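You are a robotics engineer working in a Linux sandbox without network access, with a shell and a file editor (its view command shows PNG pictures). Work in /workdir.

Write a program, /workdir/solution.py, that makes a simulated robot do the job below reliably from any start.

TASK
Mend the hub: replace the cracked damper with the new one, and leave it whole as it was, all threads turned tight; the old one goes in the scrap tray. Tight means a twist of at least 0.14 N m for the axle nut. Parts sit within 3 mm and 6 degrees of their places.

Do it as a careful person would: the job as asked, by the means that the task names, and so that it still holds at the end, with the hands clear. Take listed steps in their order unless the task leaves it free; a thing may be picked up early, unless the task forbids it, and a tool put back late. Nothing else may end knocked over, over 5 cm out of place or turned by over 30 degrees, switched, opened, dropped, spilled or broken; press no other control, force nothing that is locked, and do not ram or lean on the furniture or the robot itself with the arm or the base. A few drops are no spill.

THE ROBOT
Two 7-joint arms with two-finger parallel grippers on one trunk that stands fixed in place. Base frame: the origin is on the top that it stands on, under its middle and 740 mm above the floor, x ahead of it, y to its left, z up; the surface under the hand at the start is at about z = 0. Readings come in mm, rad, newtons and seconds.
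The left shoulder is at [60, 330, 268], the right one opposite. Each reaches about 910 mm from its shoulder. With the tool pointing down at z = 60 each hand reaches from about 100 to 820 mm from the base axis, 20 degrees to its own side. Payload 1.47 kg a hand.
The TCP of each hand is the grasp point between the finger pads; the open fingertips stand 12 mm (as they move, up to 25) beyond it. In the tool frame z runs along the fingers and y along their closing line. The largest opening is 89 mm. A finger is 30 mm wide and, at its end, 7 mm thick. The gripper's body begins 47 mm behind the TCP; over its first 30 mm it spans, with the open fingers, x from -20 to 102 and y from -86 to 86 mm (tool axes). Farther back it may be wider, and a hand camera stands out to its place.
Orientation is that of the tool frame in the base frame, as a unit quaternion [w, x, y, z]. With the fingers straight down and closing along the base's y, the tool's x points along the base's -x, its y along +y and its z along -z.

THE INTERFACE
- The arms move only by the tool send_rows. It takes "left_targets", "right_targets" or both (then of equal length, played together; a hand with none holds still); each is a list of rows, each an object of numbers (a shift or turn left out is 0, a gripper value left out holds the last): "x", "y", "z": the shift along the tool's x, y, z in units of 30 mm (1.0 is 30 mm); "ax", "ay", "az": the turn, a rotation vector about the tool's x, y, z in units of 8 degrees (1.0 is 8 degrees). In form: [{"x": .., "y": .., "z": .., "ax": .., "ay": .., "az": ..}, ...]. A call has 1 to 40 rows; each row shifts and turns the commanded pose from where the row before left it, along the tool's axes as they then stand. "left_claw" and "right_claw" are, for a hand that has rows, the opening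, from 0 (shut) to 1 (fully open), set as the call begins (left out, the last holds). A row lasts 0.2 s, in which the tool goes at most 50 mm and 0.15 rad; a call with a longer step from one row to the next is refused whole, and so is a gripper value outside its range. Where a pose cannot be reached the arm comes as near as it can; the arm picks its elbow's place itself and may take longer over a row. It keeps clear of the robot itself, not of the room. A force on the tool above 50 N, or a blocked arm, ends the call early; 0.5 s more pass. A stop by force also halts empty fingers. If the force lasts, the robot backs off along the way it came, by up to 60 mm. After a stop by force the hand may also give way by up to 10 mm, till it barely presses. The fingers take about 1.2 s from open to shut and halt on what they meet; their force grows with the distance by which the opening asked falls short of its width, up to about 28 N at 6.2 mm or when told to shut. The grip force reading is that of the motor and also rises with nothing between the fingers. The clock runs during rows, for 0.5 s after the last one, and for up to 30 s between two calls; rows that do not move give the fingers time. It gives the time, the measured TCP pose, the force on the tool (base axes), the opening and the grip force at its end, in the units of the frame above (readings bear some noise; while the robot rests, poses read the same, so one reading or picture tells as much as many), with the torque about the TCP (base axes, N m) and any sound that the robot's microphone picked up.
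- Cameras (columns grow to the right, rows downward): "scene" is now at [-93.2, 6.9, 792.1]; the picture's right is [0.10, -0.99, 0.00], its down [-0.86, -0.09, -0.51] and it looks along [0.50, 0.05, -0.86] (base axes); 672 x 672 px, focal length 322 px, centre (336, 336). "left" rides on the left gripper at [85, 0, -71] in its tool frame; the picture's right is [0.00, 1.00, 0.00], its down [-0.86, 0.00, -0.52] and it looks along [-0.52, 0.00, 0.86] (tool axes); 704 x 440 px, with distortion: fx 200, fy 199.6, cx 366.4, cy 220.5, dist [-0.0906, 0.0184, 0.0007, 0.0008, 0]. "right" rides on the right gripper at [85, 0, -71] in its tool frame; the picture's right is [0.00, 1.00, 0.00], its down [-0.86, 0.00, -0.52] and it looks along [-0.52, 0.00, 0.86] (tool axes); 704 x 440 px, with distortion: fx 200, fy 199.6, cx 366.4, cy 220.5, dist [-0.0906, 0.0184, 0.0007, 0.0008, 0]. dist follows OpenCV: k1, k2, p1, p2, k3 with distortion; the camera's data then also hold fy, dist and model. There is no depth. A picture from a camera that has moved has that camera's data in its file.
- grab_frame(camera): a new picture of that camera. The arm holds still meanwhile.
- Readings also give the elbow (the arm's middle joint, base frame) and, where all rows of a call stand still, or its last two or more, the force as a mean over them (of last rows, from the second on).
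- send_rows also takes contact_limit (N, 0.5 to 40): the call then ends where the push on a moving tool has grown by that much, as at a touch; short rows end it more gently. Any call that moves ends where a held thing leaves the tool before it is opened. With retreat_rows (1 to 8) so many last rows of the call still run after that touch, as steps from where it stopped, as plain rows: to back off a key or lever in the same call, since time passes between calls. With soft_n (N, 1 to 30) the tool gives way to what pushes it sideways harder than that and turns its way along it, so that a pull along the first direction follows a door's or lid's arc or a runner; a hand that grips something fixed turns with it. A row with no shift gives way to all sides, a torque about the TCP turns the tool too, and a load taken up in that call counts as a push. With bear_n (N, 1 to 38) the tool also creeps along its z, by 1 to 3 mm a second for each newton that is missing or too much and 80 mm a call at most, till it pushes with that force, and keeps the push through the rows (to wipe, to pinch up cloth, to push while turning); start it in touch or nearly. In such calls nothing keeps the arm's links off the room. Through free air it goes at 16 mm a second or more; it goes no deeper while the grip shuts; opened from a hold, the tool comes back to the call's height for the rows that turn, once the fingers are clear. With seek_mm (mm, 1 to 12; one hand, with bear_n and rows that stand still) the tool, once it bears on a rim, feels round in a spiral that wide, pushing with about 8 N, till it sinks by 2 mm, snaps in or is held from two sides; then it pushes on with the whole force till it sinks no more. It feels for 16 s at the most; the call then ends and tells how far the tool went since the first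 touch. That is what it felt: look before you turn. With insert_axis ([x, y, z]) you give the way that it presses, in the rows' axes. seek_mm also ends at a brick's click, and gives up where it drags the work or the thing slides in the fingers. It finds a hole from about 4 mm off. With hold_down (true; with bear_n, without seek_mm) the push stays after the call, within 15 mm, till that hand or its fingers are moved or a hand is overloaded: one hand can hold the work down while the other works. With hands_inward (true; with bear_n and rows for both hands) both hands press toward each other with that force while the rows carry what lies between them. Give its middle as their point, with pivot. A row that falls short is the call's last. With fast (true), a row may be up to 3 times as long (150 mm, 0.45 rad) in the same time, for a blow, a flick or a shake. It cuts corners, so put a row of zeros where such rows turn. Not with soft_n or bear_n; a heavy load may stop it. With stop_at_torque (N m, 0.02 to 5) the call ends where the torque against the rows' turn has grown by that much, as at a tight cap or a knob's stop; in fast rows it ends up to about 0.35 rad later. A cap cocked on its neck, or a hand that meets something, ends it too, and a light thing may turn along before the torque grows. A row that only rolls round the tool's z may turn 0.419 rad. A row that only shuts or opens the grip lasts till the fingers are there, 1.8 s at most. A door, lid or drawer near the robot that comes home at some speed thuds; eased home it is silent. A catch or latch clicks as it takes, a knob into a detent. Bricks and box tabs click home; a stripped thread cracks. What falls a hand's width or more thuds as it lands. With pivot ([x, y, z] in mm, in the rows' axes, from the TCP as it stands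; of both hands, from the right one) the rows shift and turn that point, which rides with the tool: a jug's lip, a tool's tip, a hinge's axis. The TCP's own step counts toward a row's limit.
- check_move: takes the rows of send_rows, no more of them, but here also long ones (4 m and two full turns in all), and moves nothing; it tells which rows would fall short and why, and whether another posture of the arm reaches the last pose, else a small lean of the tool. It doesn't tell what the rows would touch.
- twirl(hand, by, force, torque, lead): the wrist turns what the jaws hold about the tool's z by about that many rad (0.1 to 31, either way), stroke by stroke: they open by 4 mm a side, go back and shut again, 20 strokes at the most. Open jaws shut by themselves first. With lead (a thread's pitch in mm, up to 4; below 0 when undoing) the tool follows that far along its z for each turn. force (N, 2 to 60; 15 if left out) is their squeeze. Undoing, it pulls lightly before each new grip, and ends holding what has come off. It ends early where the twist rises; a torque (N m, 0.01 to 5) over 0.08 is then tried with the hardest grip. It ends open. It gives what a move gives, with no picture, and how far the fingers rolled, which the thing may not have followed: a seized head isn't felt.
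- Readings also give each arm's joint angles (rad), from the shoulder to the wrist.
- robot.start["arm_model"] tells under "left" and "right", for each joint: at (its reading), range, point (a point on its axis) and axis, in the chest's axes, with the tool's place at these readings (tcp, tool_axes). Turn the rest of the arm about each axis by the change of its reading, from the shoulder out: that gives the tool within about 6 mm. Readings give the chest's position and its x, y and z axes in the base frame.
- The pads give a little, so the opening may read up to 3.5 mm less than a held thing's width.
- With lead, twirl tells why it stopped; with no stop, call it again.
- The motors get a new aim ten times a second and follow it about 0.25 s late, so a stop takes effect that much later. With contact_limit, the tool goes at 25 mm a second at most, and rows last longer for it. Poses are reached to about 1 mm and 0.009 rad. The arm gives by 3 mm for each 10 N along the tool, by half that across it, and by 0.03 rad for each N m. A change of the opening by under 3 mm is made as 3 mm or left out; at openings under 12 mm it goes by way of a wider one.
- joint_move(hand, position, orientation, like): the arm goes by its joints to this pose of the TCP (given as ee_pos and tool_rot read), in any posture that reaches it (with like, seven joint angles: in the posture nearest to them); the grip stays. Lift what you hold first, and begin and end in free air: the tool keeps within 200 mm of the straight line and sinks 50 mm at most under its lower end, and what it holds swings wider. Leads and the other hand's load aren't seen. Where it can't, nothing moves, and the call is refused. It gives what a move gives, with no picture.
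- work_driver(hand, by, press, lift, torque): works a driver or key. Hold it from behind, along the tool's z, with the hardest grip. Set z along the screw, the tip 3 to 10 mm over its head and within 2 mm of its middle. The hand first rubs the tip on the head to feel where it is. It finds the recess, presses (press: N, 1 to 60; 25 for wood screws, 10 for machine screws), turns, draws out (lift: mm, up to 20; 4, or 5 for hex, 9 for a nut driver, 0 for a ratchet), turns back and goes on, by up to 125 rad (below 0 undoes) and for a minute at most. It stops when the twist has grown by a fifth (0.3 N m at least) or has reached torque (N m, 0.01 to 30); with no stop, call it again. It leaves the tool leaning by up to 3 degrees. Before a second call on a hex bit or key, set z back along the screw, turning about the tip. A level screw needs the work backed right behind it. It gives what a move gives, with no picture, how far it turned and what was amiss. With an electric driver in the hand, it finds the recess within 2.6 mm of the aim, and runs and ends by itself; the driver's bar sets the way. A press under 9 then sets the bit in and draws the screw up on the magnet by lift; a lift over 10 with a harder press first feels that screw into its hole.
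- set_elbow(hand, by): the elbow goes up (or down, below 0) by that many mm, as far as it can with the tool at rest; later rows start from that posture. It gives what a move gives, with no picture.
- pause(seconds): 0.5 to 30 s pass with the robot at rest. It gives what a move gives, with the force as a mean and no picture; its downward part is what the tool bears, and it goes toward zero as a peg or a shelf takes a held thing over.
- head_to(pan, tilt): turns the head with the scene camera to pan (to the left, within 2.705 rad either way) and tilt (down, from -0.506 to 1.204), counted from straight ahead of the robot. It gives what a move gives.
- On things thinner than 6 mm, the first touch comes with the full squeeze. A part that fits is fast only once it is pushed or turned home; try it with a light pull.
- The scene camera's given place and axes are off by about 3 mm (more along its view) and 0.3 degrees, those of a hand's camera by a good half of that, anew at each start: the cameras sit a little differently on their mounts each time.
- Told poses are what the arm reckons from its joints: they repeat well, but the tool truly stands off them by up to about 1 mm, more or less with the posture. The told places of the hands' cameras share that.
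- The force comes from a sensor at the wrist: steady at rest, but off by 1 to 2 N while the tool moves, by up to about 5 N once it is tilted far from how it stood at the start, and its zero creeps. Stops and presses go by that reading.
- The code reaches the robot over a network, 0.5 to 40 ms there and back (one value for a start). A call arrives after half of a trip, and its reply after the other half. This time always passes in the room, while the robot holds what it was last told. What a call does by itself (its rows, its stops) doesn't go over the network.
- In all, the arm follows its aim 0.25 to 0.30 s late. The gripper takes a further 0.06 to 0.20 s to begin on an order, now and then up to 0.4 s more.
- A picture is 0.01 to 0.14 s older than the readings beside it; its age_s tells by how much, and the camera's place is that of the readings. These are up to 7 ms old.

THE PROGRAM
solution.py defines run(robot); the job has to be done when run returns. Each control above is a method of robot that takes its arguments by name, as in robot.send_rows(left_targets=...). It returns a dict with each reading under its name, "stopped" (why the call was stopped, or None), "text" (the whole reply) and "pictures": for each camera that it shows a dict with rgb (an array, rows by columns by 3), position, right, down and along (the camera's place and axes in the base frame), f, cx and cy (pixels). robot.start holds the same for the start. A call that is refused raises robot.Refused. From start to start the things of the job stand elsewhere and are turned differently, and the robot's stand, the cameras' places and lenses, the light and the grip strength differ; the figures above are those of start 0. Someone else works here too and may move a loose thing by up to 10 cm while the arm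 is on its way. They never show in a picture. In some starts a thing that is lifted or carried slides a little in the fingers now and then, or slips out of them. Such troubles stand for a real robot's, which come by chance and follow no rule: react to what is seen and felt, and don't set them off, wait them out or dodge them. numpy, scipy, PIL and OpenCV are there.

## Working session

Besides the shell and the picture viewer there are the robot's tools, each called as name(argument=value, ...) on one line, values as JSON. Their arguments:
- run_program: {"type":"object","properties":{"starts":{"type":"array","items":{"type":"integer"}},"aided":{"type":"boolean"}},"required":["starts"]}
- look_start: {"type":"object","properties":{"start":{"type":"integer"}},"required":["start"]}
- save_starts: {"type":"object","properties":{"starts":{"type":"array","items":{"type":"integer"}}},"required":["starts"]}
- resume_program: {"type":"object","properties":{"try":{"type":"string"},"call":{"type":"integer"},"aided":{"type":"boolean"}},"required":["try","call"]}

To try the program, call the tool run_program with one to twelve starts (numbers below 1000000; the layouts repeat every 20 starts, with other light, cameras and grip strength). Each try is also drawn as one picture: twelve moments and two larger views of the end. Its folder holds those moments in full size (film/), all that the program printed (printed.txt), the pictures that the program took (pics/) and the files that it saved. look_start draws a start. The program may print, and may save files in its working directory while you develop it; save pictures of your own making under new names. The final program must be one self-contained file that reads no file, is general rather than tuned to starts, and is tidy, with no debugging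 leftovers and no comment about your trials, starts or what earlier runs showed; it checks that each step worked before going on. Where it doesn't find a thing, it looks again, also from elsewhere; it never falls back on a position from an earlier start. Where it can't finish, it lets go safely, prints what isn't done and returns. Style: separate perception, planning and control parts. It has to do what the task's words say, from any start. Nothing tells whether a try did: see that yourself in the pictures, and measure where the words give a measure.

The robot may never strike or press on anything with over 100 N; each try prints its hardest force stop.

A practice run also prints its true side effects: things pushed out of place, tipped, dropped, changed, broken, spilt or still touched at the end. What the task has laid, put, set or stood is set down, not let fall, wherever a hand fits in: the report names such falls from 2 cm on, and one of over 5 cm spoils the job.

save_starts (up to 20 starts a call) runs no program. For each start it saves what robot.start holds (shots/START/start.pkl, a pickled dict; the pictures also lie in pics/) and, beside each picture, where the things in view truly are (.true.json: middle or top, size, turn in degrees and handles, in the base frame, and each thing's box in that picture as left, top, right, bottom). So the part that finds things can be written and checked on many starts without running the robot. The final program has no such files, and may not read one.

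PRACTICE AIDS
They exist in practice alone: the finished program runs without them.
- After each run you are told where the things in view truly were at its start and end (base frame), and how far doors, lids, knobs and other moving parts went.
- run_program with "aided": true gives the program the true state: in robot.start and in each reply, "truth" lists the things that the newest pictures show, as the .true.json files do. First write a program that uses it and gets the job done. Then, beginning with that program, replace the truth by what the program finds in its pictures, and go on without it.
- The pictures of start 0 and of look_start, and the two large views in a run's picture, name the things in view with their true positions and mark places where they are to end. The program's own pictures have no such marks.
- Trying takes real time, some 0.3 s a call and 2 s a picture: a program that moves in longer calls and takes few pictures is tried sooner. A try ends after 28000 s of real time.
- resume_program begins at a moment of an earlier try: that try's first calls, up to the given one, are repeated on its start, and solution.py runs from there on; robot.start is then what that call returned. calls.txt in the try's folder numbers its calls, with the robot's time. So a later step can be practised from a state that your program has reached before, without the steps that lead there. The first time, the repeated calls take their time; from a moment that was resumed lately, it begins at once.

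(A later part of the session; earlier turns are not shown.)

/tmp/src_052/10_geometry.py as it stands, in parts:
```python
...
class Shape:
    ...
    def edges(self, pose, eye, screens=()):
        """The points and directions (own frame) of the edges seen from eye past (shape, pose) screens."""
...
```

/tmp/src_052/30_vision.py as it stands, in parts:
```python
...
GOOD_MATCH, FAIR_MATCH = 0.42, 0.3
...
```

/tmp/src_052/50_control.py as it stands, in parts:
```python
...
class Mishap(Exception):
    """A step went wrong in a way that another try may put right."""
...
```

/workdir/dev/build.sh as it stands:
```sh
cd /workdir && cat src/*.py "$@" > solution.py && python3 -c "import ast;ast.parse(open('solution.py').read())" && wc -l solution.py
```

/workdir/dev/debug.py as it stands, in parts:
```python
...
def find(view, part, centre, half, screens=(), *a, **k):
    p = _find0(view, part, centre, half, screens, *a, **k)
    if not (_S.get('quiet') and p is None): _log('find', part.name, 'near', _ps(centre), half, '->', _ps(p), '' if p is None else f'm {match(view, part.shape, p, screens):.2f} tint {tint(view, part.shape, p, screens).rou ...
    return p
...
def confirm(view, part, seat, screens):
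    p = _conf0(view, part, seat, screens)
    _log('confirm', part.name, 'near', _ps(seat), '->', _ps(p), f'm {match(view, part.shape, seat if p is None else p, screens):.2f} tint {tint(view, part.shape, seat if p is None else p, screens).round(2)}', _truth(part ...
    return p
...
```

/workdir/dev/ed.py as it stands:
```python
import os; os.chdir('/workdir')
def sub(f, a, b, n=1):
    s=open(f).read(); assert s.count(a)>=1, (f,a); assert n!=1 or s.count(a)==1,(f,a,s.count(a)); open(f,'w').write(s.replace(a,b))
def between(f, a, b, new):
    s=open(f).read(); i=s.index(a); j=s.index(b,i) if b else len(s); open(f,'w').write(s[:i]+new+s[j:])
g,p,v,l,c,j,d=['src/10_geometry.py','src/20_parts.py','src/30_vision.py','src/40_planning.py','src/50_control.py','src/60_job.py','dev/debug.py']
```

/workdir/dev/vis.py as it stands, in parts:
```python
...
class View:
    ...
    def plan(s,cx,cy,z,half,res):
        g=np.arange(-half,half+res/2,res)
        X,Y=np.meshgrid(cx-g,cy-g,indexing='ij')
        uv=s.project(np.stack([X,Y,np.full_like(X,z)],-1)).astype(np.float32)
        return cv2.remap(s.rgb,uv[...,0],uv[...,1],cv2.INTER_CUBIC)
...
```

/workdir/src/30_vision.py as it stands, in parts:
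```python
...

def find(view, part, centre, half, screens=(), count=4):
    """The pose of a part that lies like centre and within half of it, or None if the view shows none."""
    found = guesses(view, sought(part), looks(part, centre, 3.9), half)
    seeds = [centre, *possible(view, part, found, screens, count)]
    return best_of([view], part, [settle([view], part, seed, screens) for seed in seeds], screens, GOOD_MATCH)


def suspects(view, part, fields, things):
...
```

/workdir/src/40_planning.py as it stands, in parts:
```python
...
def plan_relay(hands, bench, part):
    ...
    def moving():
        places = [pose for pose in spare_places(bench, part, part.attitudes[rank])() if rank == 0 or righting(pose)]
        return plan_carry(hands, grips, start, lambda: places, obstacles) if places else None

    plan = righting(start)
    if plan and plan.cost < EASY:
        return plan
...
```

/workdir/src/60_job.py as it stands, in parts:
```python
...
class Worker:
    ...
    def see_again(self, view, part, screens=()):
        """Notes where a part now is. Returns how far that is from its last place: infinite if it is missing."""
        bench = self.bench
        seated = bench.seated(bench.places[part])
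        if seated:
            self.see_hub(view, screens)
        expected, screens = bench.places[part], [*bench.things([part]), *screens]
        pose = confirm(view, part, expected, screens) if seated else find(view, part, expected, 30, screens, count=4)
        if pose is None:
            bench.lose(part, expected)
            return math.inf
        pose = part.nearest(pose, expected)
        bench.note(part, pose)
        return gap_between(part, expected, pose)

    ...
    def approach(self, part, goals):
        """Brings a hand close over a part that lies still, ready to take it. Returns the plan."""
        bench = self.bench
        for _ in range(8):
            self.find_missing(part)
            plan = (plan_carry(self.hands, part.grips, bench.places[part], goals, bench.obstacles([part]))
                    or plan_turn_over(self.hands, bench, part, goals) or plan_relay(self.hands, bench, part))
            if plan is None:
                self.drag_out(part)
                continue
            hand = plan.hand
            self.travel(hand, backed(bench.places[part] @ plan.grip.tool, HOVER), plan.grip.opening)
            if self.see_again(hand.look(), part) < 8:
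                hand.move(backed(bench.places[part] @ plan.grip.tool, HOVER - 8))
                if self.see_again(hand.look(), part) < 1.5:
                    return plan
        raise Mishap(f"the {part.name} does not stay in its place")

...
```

```bash
cd /workdir && python3 - <<'EOF'
exec(open('/workdir/dev/ed.py').read())
sub(v,"def find(view, part, centre, half, screens=(), count=4):","def find(view, part, centre, half, screens=(), count=4, least=GOOD_MATCH):")
sub(v,'''for seed in seeds], screens, GOOD_MATCH)

''','''for seed in seeds], screens, least)


def find_again(view, part, pose, screens):
    """A part's pose near its last one, or None. Black rubber in the hand's shade shows only some of its edges."""
    return find(view, part, pose, 30, screens, least=FAIR_MATCH if part.colour == "black" else GOOD_MATCH)

''')
sub(j,"pose = confirm(view, part, expected, screens) if seated else find(view, part, expected, 30, screens, count=4)","pose = (confirm if seated else find_again)(view, part, expected, screens)")
sub(j,'''        """Brings a hand close over a part that lies still, ready to take it. Returns the plan."""
        bench = self.bench
        for _ in range(8):''','''        """Brings a hand close over a part that lies still, ready to take it. Returns the plan.

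        If its camera keeps missing the part, the other hand or another side is preferred.
        """
        bench = self.bench
        for count in range(8):''')
sub(j,'''                    return plan
        raise Mishap(f"the {part.name} does not stay''','''                    return plan
            if count and part in bench.missing:
                hand.setbacks.append(hand.pose)
        raise Mishap(f"the {part.name} does not stay''')
EOF
grep -n "tint(" src/*.py | cut -c1-170; sh dev/build.sh dev/debug.py
```

```text
src/30_vision.py:245:def tint(view, shape, pose, screens=()):
src/30_vision.py:253:    red, yellow = tint(view, part.shape, pose, screens)
src/30_vision.py:411:    warmth = [tint(view, NEW_DAMPER.shape, hub @ pocket, [(HUB, hub)]).sum() for pocket in POCKETS]
src/60_job.py:93:                         np.median([tint(view, CARRIER.shape, seen, screens) + view.cast for view in views], axis=0))
1931 solution.py
```

run_program(starts=[97,99], aided=true)

```text
start 97: the program ran to its end; ended at 1082 s after 274 calls; force stops 0; side effects: none; picture: runs/053_start97/film.png
truly, at the start (base frame, mm): damper middle [306.0, 41.0, 24.0], turned -3.0 degrees; sprocket carrier middle [284.0, -155.0, 119.0], turned -90.0 degrees; axle collar middle [284.0, -155.0, 156.0], turned -90.0 degrees; axle washer middle [284.0, -155.0, 166.0], turned -90.0 degrees; axle nut middle [284.0, -155.0, 174.0], turned -90.0 degrees; scrap tray top [372.0, 175.0, 16.0], turned -90.0 degrees; wheel hub middle [284.0, -155.0, 98.0], turned -90.0 degrees; hub board middle [352.0, -155.0, 10.0], turned -90.0 degrees; scrap tray middle [372.0, 175.0, 26.0], turned -90.0 degrees
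truly, at the end (base frame, mm): damper middle [312.0, -127.0, 100.0], turned 45.0 degrees; damper middle [256.0, -127.0, 100.0], turned 135.0 degrees; sprocket carrier middle [284.0, -155.0, 119.0], turned -89.0 degrees; axle collar middle [284.0, -156.0, 156.0], turned -86.0 degrees; axle washer middle [285.0, -156.0, 166.0], turned -89.0 degrees; axle nut middle [284.0, -155.0, 174.0], turned -169.0 degrees; cracked damper middle [371.0, 175.0, 28.0], turned -90.0 degrees; scrap tray top [372.0, 175.0, 16.0], turned -90.0 degrees; blue work t-shirt middle [318.0, 393.0, 43.0], its own corners (two of the hem, then the upper outer ends) [[434.0, 359.0, 2.0], [364.0, 501.0, 2.0], [314.0, 471.0, 9.0], [343.0, 351.0, 1.0]], the middle of its top edge [251.0, 497.0, 5.0], 12% lying open; hub leaflet middle [621.0, -483.0, 133.0], turned -88.0 degrees; red bullet plug middle [152.0, 616.0, 6.0], turned -180.0 degrees; wheel hub middle [284.0, -155.0, 98.0], turned -90.0 degrees; scrap tray middle [372.0, 175.0, 26.0], turned -90.0 degrees; hub board middle [352.0, -155.0, 10.0], turned -90.0 degrees
Mishap: the nut has not come tight on its seat.

start 99: the program ran to its end; ended at 668 s after 218 calls; force stops 0; side effects: none; picture: runs/053_start99/film.png
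truly, at the start (base frame, mm): damper middle [371.0, 31.0, 24.0], turned 135.0 degrees; sprocket carrier middle [284.0, -105.0, 119.0], turned -90.0 degrees; axle collar middle [284.0, -105.0, 156.0], turned -90.0 degrees; axle washer middle [284.0, -105.0, 166.0], turned -90.0 degrees; axle nut middle [284.0, -105.0, 174.0], turned -90.0 degrees; scrap tray top [372.0, 225.0, 16.0], turned -90.0 degrees; wheel hub middle [284.0, -105.0, 98.0], turned -90.0 degrees; hub board middle [352.0, -105.0, 10.0], turned -90.0 degrees; scrap tray middle [372.0, 225.0, 26.0], turned -90.0 degrees
truly, at the end (base frame, mm): damper middle [313.0, -133.0, 100.0], turned -45.0 degrees; damper middle [312.0, -77.0, 100.0], turned 45.0 degrees; damper middle [256.0, -77.0, 100.0], turned 135.0 degrees; sprocket carrier middle [284.0, -106.0, 119.0], turned -89.0 degrees; axle collar middle [285.0, -105.0, 156.0], turned -124.0 degrees; axle washer middle [285.0, -105.0, 166.0], turned -90.0 degrees; axle nut middle [284.0, -105.0, 174.0], turned 39.0 degrees; cracked damper middle [370.0, 223.0, 28.0], turned -91.0 degrees; scrap tray top [372.0, 225.0, 16.0], turned -90.0 degrees; blue work t-shirt middle [318.0, 443.0, 43.0], its own corners (two of the hem, then the upper outer ends) [[434.0, 409.0, 2.0], [364.0, 551.0, 2.0], [314.0, 521.0, 9.0], [343.0, 401.0, 1.0]], the middle of its top edge [251.0, 547.0, 5.0], 12% lying open; scrap tray middle [372.0, 225.0, 26.0], turned -90.0 degrees; hub leaflet middle [627.0, -457.0, 133.0], turned -93.0 degrees
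```

```bash
cd /workdir; ls; ls runs | tail -20; wc -l src/*.py; grep -n "PRINT" runs/053_start97/log.txt | head -40
```

```text
dev
pics
runs
shots
solution.py
src
start0
summ.py
050_start22
050_start24
050_start3
050_start45
050_start7
051_start2
052_start100
052_start101
052_start102
052_start103
052_start104
052_start105
052_start94
052_start95
052_start96
052_start97
052_start98
052_start99
053_start97
053_start99
  179 src/10_geometry.py
  214 src/20_parts.py
  413 src/30_vision.py
  358 src/40_planning.py
  180 src/50_control.py
  475 src/60_job.py
 1819 total
340:[665] PRINT Mishap: the nut has not come tight on its seat.
```

```bash
cd /workdir; cat src/60_job.py
```

```text
LOOKOUT = 225.0
TIGHT_TORQUE = 0.25
NUDGES = [upright(x, y, 0, angle) for x, y, angle
          in ((0, 0, 0), (1, 0, 0), (-1.5, 0, 1.5), (0, 0, -1.5), (1, 1, 3), (0, -1, -3))]


class Worker:
    """Finds parts, takes them and puts them down. Each skill checks its result, and raises Mishap where it failed."""

    def __init__(self, robot):
        link = Link(robot)
        self.hands = [Hand(link, side) for side in ("right", "left")]
        self.bench = None

    def attempt(self, action, tries=10):
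        """Runs an action till it goes well. After a mishap the hands are emptied and the hub is looked at again."""
        for count in range(tries):
            try:
                if count and self.bench:
                    self.set_down()
                    self.see_hub(self.look_down(self.bench.hub, back=85))
                return action()
            except Mishap as mishap:
                print(f"Mishap: {mishap}.")
                if isinstance(mishap, Slip):
                    self.bench.lose(mishap.part, mishap.pose)
                    self.bench.fallen.add(mishap.part)
        raise Stuck("too many mishaps")

    # ---- moving about

    def travel(self, hand, goal, opening=None):
        """Takes a hand to a pose, after the other hand has made room."""
        for other in self.hands:
            if other is not hand and not alike(other.pose, other.rest_pose, 20):
                self.fly(other, other.rest_pose)
        self.fly(hand, goal, opening)

    def fly(self, hand, goal, opening=None):
        """Takes a hand to a pose, over all that is in the way."""
        hand.raise_elbow()
        hand.unwind()
        points = np.vstack([hand_points(width) for width in (hand.width, hand.width if opening is None else opening)])
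        if hand.load:
            points, opening = np.vstack([points, apply(hand.load.pose, hand.load.part.shape.corners[::3])]), None
        obstacles = self.bench.obstacles() if self.bench else []
        hand.move(*route(hand, goal, points, obstacles), pace=32.0 if hand.load else 45.0, opening=opening)

    def withdraw(self):
        self.set_down()
        for hand in sorted(self.hands, key=lambda hand: -apart(hand.pose, hand.rest_pose)):
            self.fly(hand, hand.rest_pose)

    def give_up(self):
        """Empties the hands and takes them away. A part with no free place to go to is lowered onto what is below it."""
        with suppress(Stuck):
            return self.attempt(self.withdraw, tries=3)
        for hand in self.hands:
            if hand.load:
                with suppress(Mishap):
                    hand.move(raised(hand.aim, -hand.aim[2, 3]), pace=5, contact_limit=hand.load.part.weight + 4)
                    hand.let_go(hand.load.grip.opening)
        with suppress(Mishap, Stuck):
            self.withdraw()

    # ---- looking

    def look_from(self, hand, tool):
        """A view from a tool pose, or from as near to it as the arm gets."""
        with suppress(Unreachable):
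            self.travel(hand, tool, FULL_OPENING)
        return hand.look()

    def survey(self):
        """Finds the hub, and learns from views all round it how each camera sits on its hand and tints what it sees."""
        carrier = self.find_sprocket()
        shoulders = [hand.shoulder for hand in self.hands]
        self.bench = Bench(raised(carrier, -carrier[2, 3]), shoulders)
        for hand in reversed(self.hands):
            facing = bearing(hand.shoulder, carrier)
            views = [self.look_from(hand, hand_down(*carrier[:2, 3], height, facing + turned) @ shift(-back))
                     for turned, back, height in ((0, 0, 300), (110, 0, 215), (0, 85, 215), (-110, 0, 215), (0, 0, 215))]
            screens = self.bench.things([CARRIER])
            mount, seen = calibrate(views, carrier, screens)
            if min(match(view, CARRIER.shape, seen, screens) for view in views) < FAIR_MATCH:
                raise Mishap(f"the {hand.side} camera does not show the sprocket clearly")
            if hand is self.hands[-1]:
                carrier = upright(*seen[:2, 3], CARRIER.seat, heading(seen))
                self.bench = Bench(raised(carrier, -CARRIER.seat), shoulders)
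            hand.correct(shift(*(carrier - seen)[:3, 3]), mount,
                         np.median([tint(view, CARRIER.shape, seen, screens) + view.cast for view in views], axis=0))

    def find_sprocket(self):
        right, left = self.hands
        for hand, y in ((right, None), (left, None), (right, -130), (right, -330), (left, 100), (left, 300)):
            view = hand.look() if y is None else self.look_from(hand, hand_down(300, y, 340, bearing(hand.shoulder, shift(300, y))))
            pose = find(view, CARRIER, shift(330, hand.pose[1, 3] / 2, CARRIER.seat), 330)
            if pose is not None:
                return upright(*pose[:3, 3], wrap(heading(pose), 90))
        raise Stuck("the hub is not to be seen")

    def look_down(self, target, back=40.0):
        """A view of a place from high above it. A hand with a load keeps the field to itself."""
        loaded = [hand for hand in self.hands if hand.load]
        return self.look_from(*viewpoint(loaded or self.hands, target, LOOKOUT + 40 * len(loaded), back, self.bench.obstacles()))

    def see_hub(self, view, screens=()):
        """Notes where the hub stands, if the view shows it well."""
        bench = self.bench
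        hub = hub_pose(view, bench.hub, bench.covered, [*bench.things([HUB, CARRIER] if bench.covered else [HUB]), *screens])
        if hub is not None:
            bench.move_hub(hub)

    def find_missing(self, *parts):
        for part in parts:
            if part in self.bench.missing:
                self.search(part)

    def search(self, part):
        """Looks for a missing part from above, first where it was and then all over the board."""
        bench, near = self.bench, self.bench.missing[part]
        inspected = [pose for thing, pose in bench.dead_ends if thing is part]
        spots = [bench.board @ shift(x, y) for x in (-30, 170) for y in (-310, -110, 110, 310)]
        for spot in [near, *sorted(spots, key=lambda spot: apart(spot, near))]:
            view = self.look_down(spot, back=-30 if part in bench.disturbed else 40)
            if part in bench.disturbed:
                seen = suspects(view, part, bench.landings(part, spot), bench.things())
                pose = self.follow_up(part, bench.leads(part, spot, seen), inspected)
            else:
                pose = find(view, part, shift(*spot[:2, 3], BOARD_TOP), 220, bench.things(), count=10)
            if pose is not None:
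                return bench.note(part, pose)
        if part in bench.disturbed or not part.grips:
            raise Stuck(f"the {part.name} is not to be seen")
        bench.disturbed.add(part)
        self.search(part)

    def follow_up(self, part, leads, inspected):
        """Inspects the first few leads, and no place more than twice. Returns the part's pose or None."""
        for _ in range(3):
            leads = [lead for lead in leads if sum(apart(other, lead) < 20 for other in inspected) < 2]
            if not leads:
                break
            inspected.append(leads[0])
            pose = self.inspect(part, leads[0])
            if pose is not None:
                return part.plainest(pose)
            leads = [lead for lead in leads if apart(lead, leads[0]) > 20]
        return None

    def inspect(self, part, lead):
        """The pose of a part near a lead, from close views on three sides, or None."""
        bench, views = self.bench, []
        hand, tools = close_viewpoints(self.hands, bench, part, lead)
        for tool in tools:
            with suppress(Unreachable):
                self.travel(hand, tool, FULL_OPENING)
                views.append(hand.look())
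        if len(views) < 2:
            return None
        pose = locate(views, part, lead, bench.things())
        if pose is None and any(alike(lead, seat, 1) for seat in bench.seats(part)):
            seen = [confirm(view, part, lead, bench.things()) for view in views]
            return seen[0] if all(pose is not None for pose in seen) else None
        return pose

    def see_again(self, view, part, screens=()):
        """Notes where a part now is. Returns how far that is from its last place: infinite if it is missing."""
        bench = self.bench
        seated = bench.seated(bench.places[part])
        if seated:
            self.see_hub(view, screens)
        expected, screens = bench.places[part], [*bench.things([part]), *screens]
        pose = (confirm if seated else find_again)(view, part, expected, screens)
        if pose is None:
            bench.lose(part, expected)
            return math.inf
        pose = part.nearest(pose, expected)
        bench.note(part, pose)
        return gap_between(part, expected, pose)

    # ---- taking

    def bring(self, part, goals, host=None):
        """Takes a part from wherever it is to one of the poses that goals() lists, on or in host."""
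        for _ in range(6):
            plan = self.approach(part, goals)
            self.take(part, plan)
            hand = self.hand_on(plan.hand) if plan.handed_on else plan.hand
            if plan.goals is goals:
                return self.put(hand, goals, host)
            self.put(hand, plan.goals)
        raise Stuck(f"the {part.name} cannot be set upright")

    def approach(self, part, goals):
        """Brings a hand close over a part that lies still, ready to take it. Returns the plan.

        If its camera keeps missing the part, the other hand or another side is preferred.
        """
        bench = self.bench
        for count in range(8):
            self.find_missing(part)
            plan = (plan_carry(self.hands, part.grips, bench.places[part], goals, bench.obstacles([part]))
                    or plan_turn_over(self.hands, bench, part, goals) or plan_relay(self.hands, bench, part))
            if plan is None:
                self.drag_out(part)
                continue
            hand = plan.hand
            self.travel(hand, backed(bench.places[part] @ plan.grip.tool, HOVER), plan.grip.opening)
            if self.see_again(hand.look(), part) < 8:
                hand.move(backed(bench.places[part] @ plan.grip.tool, HOVER - 8))
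                if self.see_again(hand.look(), part) < 1.5:
                    return plan
            if count and part in bench.missing:
                hand.setbacks.append(hand.pose)
        raise Mishap(f"the {part.name} does not stay in its place")

    def drag_out(self, part):
        """Draws a part into the open, with a corner of the shut fingertips set in its bore or on its top."""
        plan = plan_drag(self.hands, self.bench, part)
        if plan is None:
            self.bench.dead_ends.append((part, self.bench.places[part]))
            self.bench.disturb(part)
            raise Mishap(f"there is no room to take the {part.name}")
        hand, start, end = plan
        self.travel(hand, backed(start, HOVER), 0)
        self.bench.disturb(part)
        hand.move(raised(start, 8))
        hand.move(raised(start, -8), pace=2, contact_limit=3)
        hand.move(shift(*(end - start)[:3, 3]) @ hand.aim, pace=4, contact_limit=15)
        hand.move(backed(hand.aim, HOVER))

    def shun(self, tool):
        """Notes that a grip has failed in this pose, whichever hand tries it and whichever way round."""
        for hand in self.hands:
            hand.setbacks += [tool, tool @ turn("z", 180)]

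    def reach_down(self, part, plan):
        """Brings the open fingers round the part. From here on it counts as disturbed, till it is seen at rest again."""
        hand, tool = plan.hand, self.bench.places[part] @ plan.grip.tool
        self.bench.disturb(part)
        hand.move(backed(tool, -plan.grip.feel), pace=5, contact_limit=6)
        if np.linalg.norm(step_between(tool, hand.pose)[:3]) > 2.5:
            self.shun(tool)
            hand.move(backed(tool, HOVER))
            raise Mishap(f"the fingers met something on the way down to the {part.name}")

    def take(self, part, plan):
        hand, grip, start = plan.hand, plan.grip, self.bench.places[part]
        self.reach_down(part, plan)
        if part is NUT and self.bench.on_axle(start):
            self.unscrew(hand)
            held = inverse(grip.tool)
        else:
            hand.set_opening(0)
            held = inverse(hand.pose) @ start
            held[1, 3] = inverse(grip.tool)[1, 3]
        if not -4 < hand.width - grip.width < 6:
            self.shun(hand.pose)
            hand.let_go(grip.opening)
            raise Mishap(f"the fingers did not close well on the {part.name}")
        hand.load = Load(part, grip, held)
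        hand.move(raised(hand.aim, self.bench.clearance(part, start) + 12), pace=8)

    def hand_on(self, giver):
        """Holds a part out sideways, where the other hand takes it from the opposite end. Returns that hand."""
        taker, load = next(hand for hand in self.hands if hand is not giver), giver.load
        self.travel(giver, meeting_pose(giver))
        part, pose = load.part, giver.pose @ load.pose
        grip = max(part.grips, key=lambda grip: (pose @ grip.tool)[0, 0])
        taker.raise_elbow(beyond=0)
        self.fly(taker, backed(pose @ grip.tool, 2 * HOVER), grip.opening)
        for distance in (HOVER, 0):
            view = taker.look()
            pose = best_of([view], part, [settle([view], part, pose, (), spread=(3,) * 6)], (), GOOD_MATCH)
            if pose is None:
                raise Mishap(f"the {part.name} does not hang in the fingers as it was taken")
            taker.move(backed(pose @ grip.tool, distance), pace=5, contact_limit=6)
        taker.set_opening(0)
        if abs(taker.width - grip.width) > 4:
            taker.let_go(grip.opening)
            raise Mishap(f"the {taker.side} hand did not get hold of the {part.name}")
        taker.load = Load(part, grip, inverse(taker.pose) @ pose)
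        giver.let_go(load.grip.opening)
        giver.move(giver.rest_pose)
        return taker

    # ---- putting

    def put(self, hand, goals, host=None):
        """Sets the held part down at one of the poses that goals() lists. Unless it may have toppled, looks that it is there."""
        bench, part, grip = self.bench, hand.load.part, hand.load.grip
        for nudge in NUDGES:
            goal = self.line_up(hand, goals, host)
            if self.lower(hand, goal @ nudge):
                break
        else:
            raise Mishap(f"the {part.name} does not go into its place")
        bench.lose(part, goal)
        hand.let_go(grip.opening)
        if not grip.slack:
            bench.note(part, goal)
            if self.see_again(hand.look(), part) > 10:
                bench.disturb(part)
                raise Mishap(f"the {part.name} does not lie as it was put")
            bench.disturbed.discard(part)

    def set_down(self):
        """Lays what the hands hold on a free place, just as it hangs or in one of its attitudes."""
        for hand in self.hands:
            if hand.load:
                load = hand.load
                load.grip, hanging = replace(load.grip, slack=SLACK), hand.pose @ load.pose
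                self.put(hand, spare_places(self.bench, load.part, shift(*-hanging[:3, 3]) @ hanging, *load.part.attitudes))

    def line_up(self, hand, goals, host):
        """Brings the held part over its easiest goal, and looks at both again. Returns the goal."""
        bench, load = self.bench, hand.load
        for _ in range(5):
            self.find_missing(host)
            cost, goal = easiest_goal(hand, load.grip, hand.pose, load.pose, goals(), bench.obstacles())
            if cost == math.inf:
                raise Mishap(f"the {load.part.name} cannot be put down as it is held")
            self.travel(hand, raised(goal, bench.clearance(load.part, goal) + 16 + load.grip.slack) @ inverse(load.pose))
            if load.grip.slack and host is None:
                return goal
            view = hand.look()
            held = held_pose(view, load.part, hand.pose, load.pose, bench.things())
            load.pose = load.pose if held is None else held
            screens = [(load.part.shape, hand.pose @ load.pose)]
            if bench.seated(goal):
                self.see_hub(view, screens)
            if host is None or self.see_again(view, host, screens) < 5:
                return min(goals(), key=lambda pose: np.linalg.norm(step_between(goal, pose)))
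        raise Mishap(f"the {host.name} does not stay in its place")

    def lower(self, hand, goal):
        """Lowers the held part till it touches. Returns whether it is home; if not, it is lifted again."""
        bench, load = self.bench, hand.load
        tool = goal @ inverse(load.pose)
        clear = raised(tool, bench.clearance(load.part, goal) + 6 + load.grip.slack)
        hand.move(clear)
        hand.move(raised(tool, -11), pace=3, contact_limit=load.part.weight + 4)
        while bench.seated(goal) and hand.pose[2, 3] > tool[2, 3] + 2:
            if (hand.seek(8, 3) if bench.on_axle(goal) else hand.seek(4, 2)) < 1.5:
                break
        if hand.pose[2, 3] < tool[2, 3] + (4 if bench.seated(goal) else 10 + load.grip.slack):
            return True
        hand.move(raised(hand.aim, clear[2, 3] + 10 - hand.aim[2, 3]), pace=8)
        return False

    # ---- the nut

    def square_up(self, hand):
        """With open fingers: back onto the axle's line, and round by whole flats to give the wrist room."""
        hand.set_opening(NUT.grips[0].opening)
        hand.move([hand_down(*self.bench.hub[:2, 3], hand.pose[2, 3], heading(hand.pose) - share * 60 * round(hand.twist / 60))
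                   for share in (0.5, 1.0)])

    def unscrew(self, hand):
        for _ in range(8):
            if "come off" in hand.twirl(-12.0, 1.0):
                return
            self.square_up(hand)
        hand.let_go(NUT.grips[0].opening)
        raise Mishap("the nut does not come off")

    def screw_down(self, hand):
        """Turns the nut on. Returns whether its twist rose to the tight torque."""
        for _ in range(5):
            if "torque asked" in hand.twirl(14.0, TIGHT_TORQUE):
                return True
            self.square_up(hand)
        return False

    def nut_is_down(self, hand):
        """Shuts the fingers a little above the place of the nut's flange. They find its flats only if it is on its seat."""
        flats = NUT.grips[0]
        hand.move(raised(hand.aim, NUT.seat + flats.tool[2, 3] + 2 - hand.aim[2, 3]))
        hand.set_opening(0)
        return abs(hand.width - flats.width) < 2.5


class Repair(Worker):
    """The steps of the job. Each may be begun again after a mishap."""

    def __init__(self, robot):
        super().__init__(robot)
        self.pocket = None

    def steps(self):
        return [("find the hub", self.survey),
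                ("find the new damper and the tray", partial(self.find_missing, NEW_DAMPER, TRAY)),
                *((f"take off the {part.name}", partial(self.park, part)) for part in (NUT, WASHER, COLLAR, CARRIER)),
                ("find the cracked damper", self.find_cracked),
                ("put the cracked damper in the tray", self.scrap),
                ("fit the new damper", self.fit_damper),
                *((f"refit the {part.name}", partial(self.refit, part)) for part in (CARRIER, COLLAR, WASHER)),
                ("refit and tighten the axle nut", self.tighten),
                ("check that the cracked damper is still in the tray", self.check_tray)]

    def park(self, part):
        bench = self.bench
        if part is WASHER:
            self.bring(part, lambda: all_round(raised(bench.places[REST], REST.height)), host=REST)
        else:
            self.bring(part, lambda: all_round(bench.free_spot(part, PARKING[part]), 360 if part is CARRIER else 30))

    def find_cracked(self):
        bench = self.bench
        for back in (85, 40, 120):
            view = self.look_down(bench.hub, back)
            self.see_hub(view)
            self.pocket = cracked_pocket(view, bench.hub)
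            if self.pocket is not None:
                bench.full_pockets = [pocket for pocket in POCKETS if pocket is not self.pocket]
                return bench.note(OLD_DAMPER, bench.hub @ self.pocket)
        raise Stuck("no damper looks cracked")

    def scrap(self):
        """Lays the cracked damper in the tray. If it has fallen in, it is taken up and laid down properly."""
        bench = self.bench

        def goals():
            return [bench.places[TRAY] @ upright(0, 0, TRAY_FLOOR, angle) @ OLD_DAMPER.resting(attitude)
                    for attitude in OLD_DAMPER.attitudes for angle in range(0, 360, 90)]

        for _ in range(4):
            self.find_missing(NEW_DAMPER, TRAY, OLD_DAMPER)
            if bench.in_tray(OLD_DAMPER) and OLD_DAMPER not in bench.fallen:
                return
            bench.fallen.discard(OLD_DAMPER)
            self.bring(OLD_DAMPER, goals, host=TRAY)
        raise Stuck("the cracked damper does not stay in the tray")

    def fit_damper(self):
        self.bring(NEW_DAMPER, lambda: [self.bench.hub @ self.pocket])

    def refit(self, part):
        self.bring(part, lambda: all_round(self.bench.seat(part), 90 if part is CARRIER else 30))

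    def tighten(self):
        bench = self.bench
        self.bring(NUT, lambda: all_round(raised(bench.hub, THREAD_START)))
        plan = self.approach(NUT, lambda: [bench.places[NUT]])
        hand = plan.hand
        self.reach_down(NUT, plan)
        tight = self.screw_down(hand) and self.nut_is_down(hand)
        hand.let_go(plan.grip.opening)
        bench.note(NUT, bench.seat(NUT))
        if not tight or self.see_again(hand.look(), NUT) == math.inf:
            bench.disturb(NUT)
            raise Mishap("the nut has not come tight on its seat")

    def check_tray(self):
        bench = self.bench
        view = self.look_down(bench.last_seen(TRAY))
        for part in (TRAY, OLD_DAMPER):
            if part in bench.places:
                self.see_again(view, part)
        self.scrap()


def run(robot):
    repair = Repair(robot)
    steps = [*repair.steps(), ("take the hands away", repair.withdraw)]
    try:
        while steps:
            repair.attempt(steps[0][1])
            steps.pop(0)
    except Stuck as trouble:
        print(f"Stopped: {trouble}. Not done: {'; '.join(name for name, _ in steps)}.")
        repair.give_up()
```

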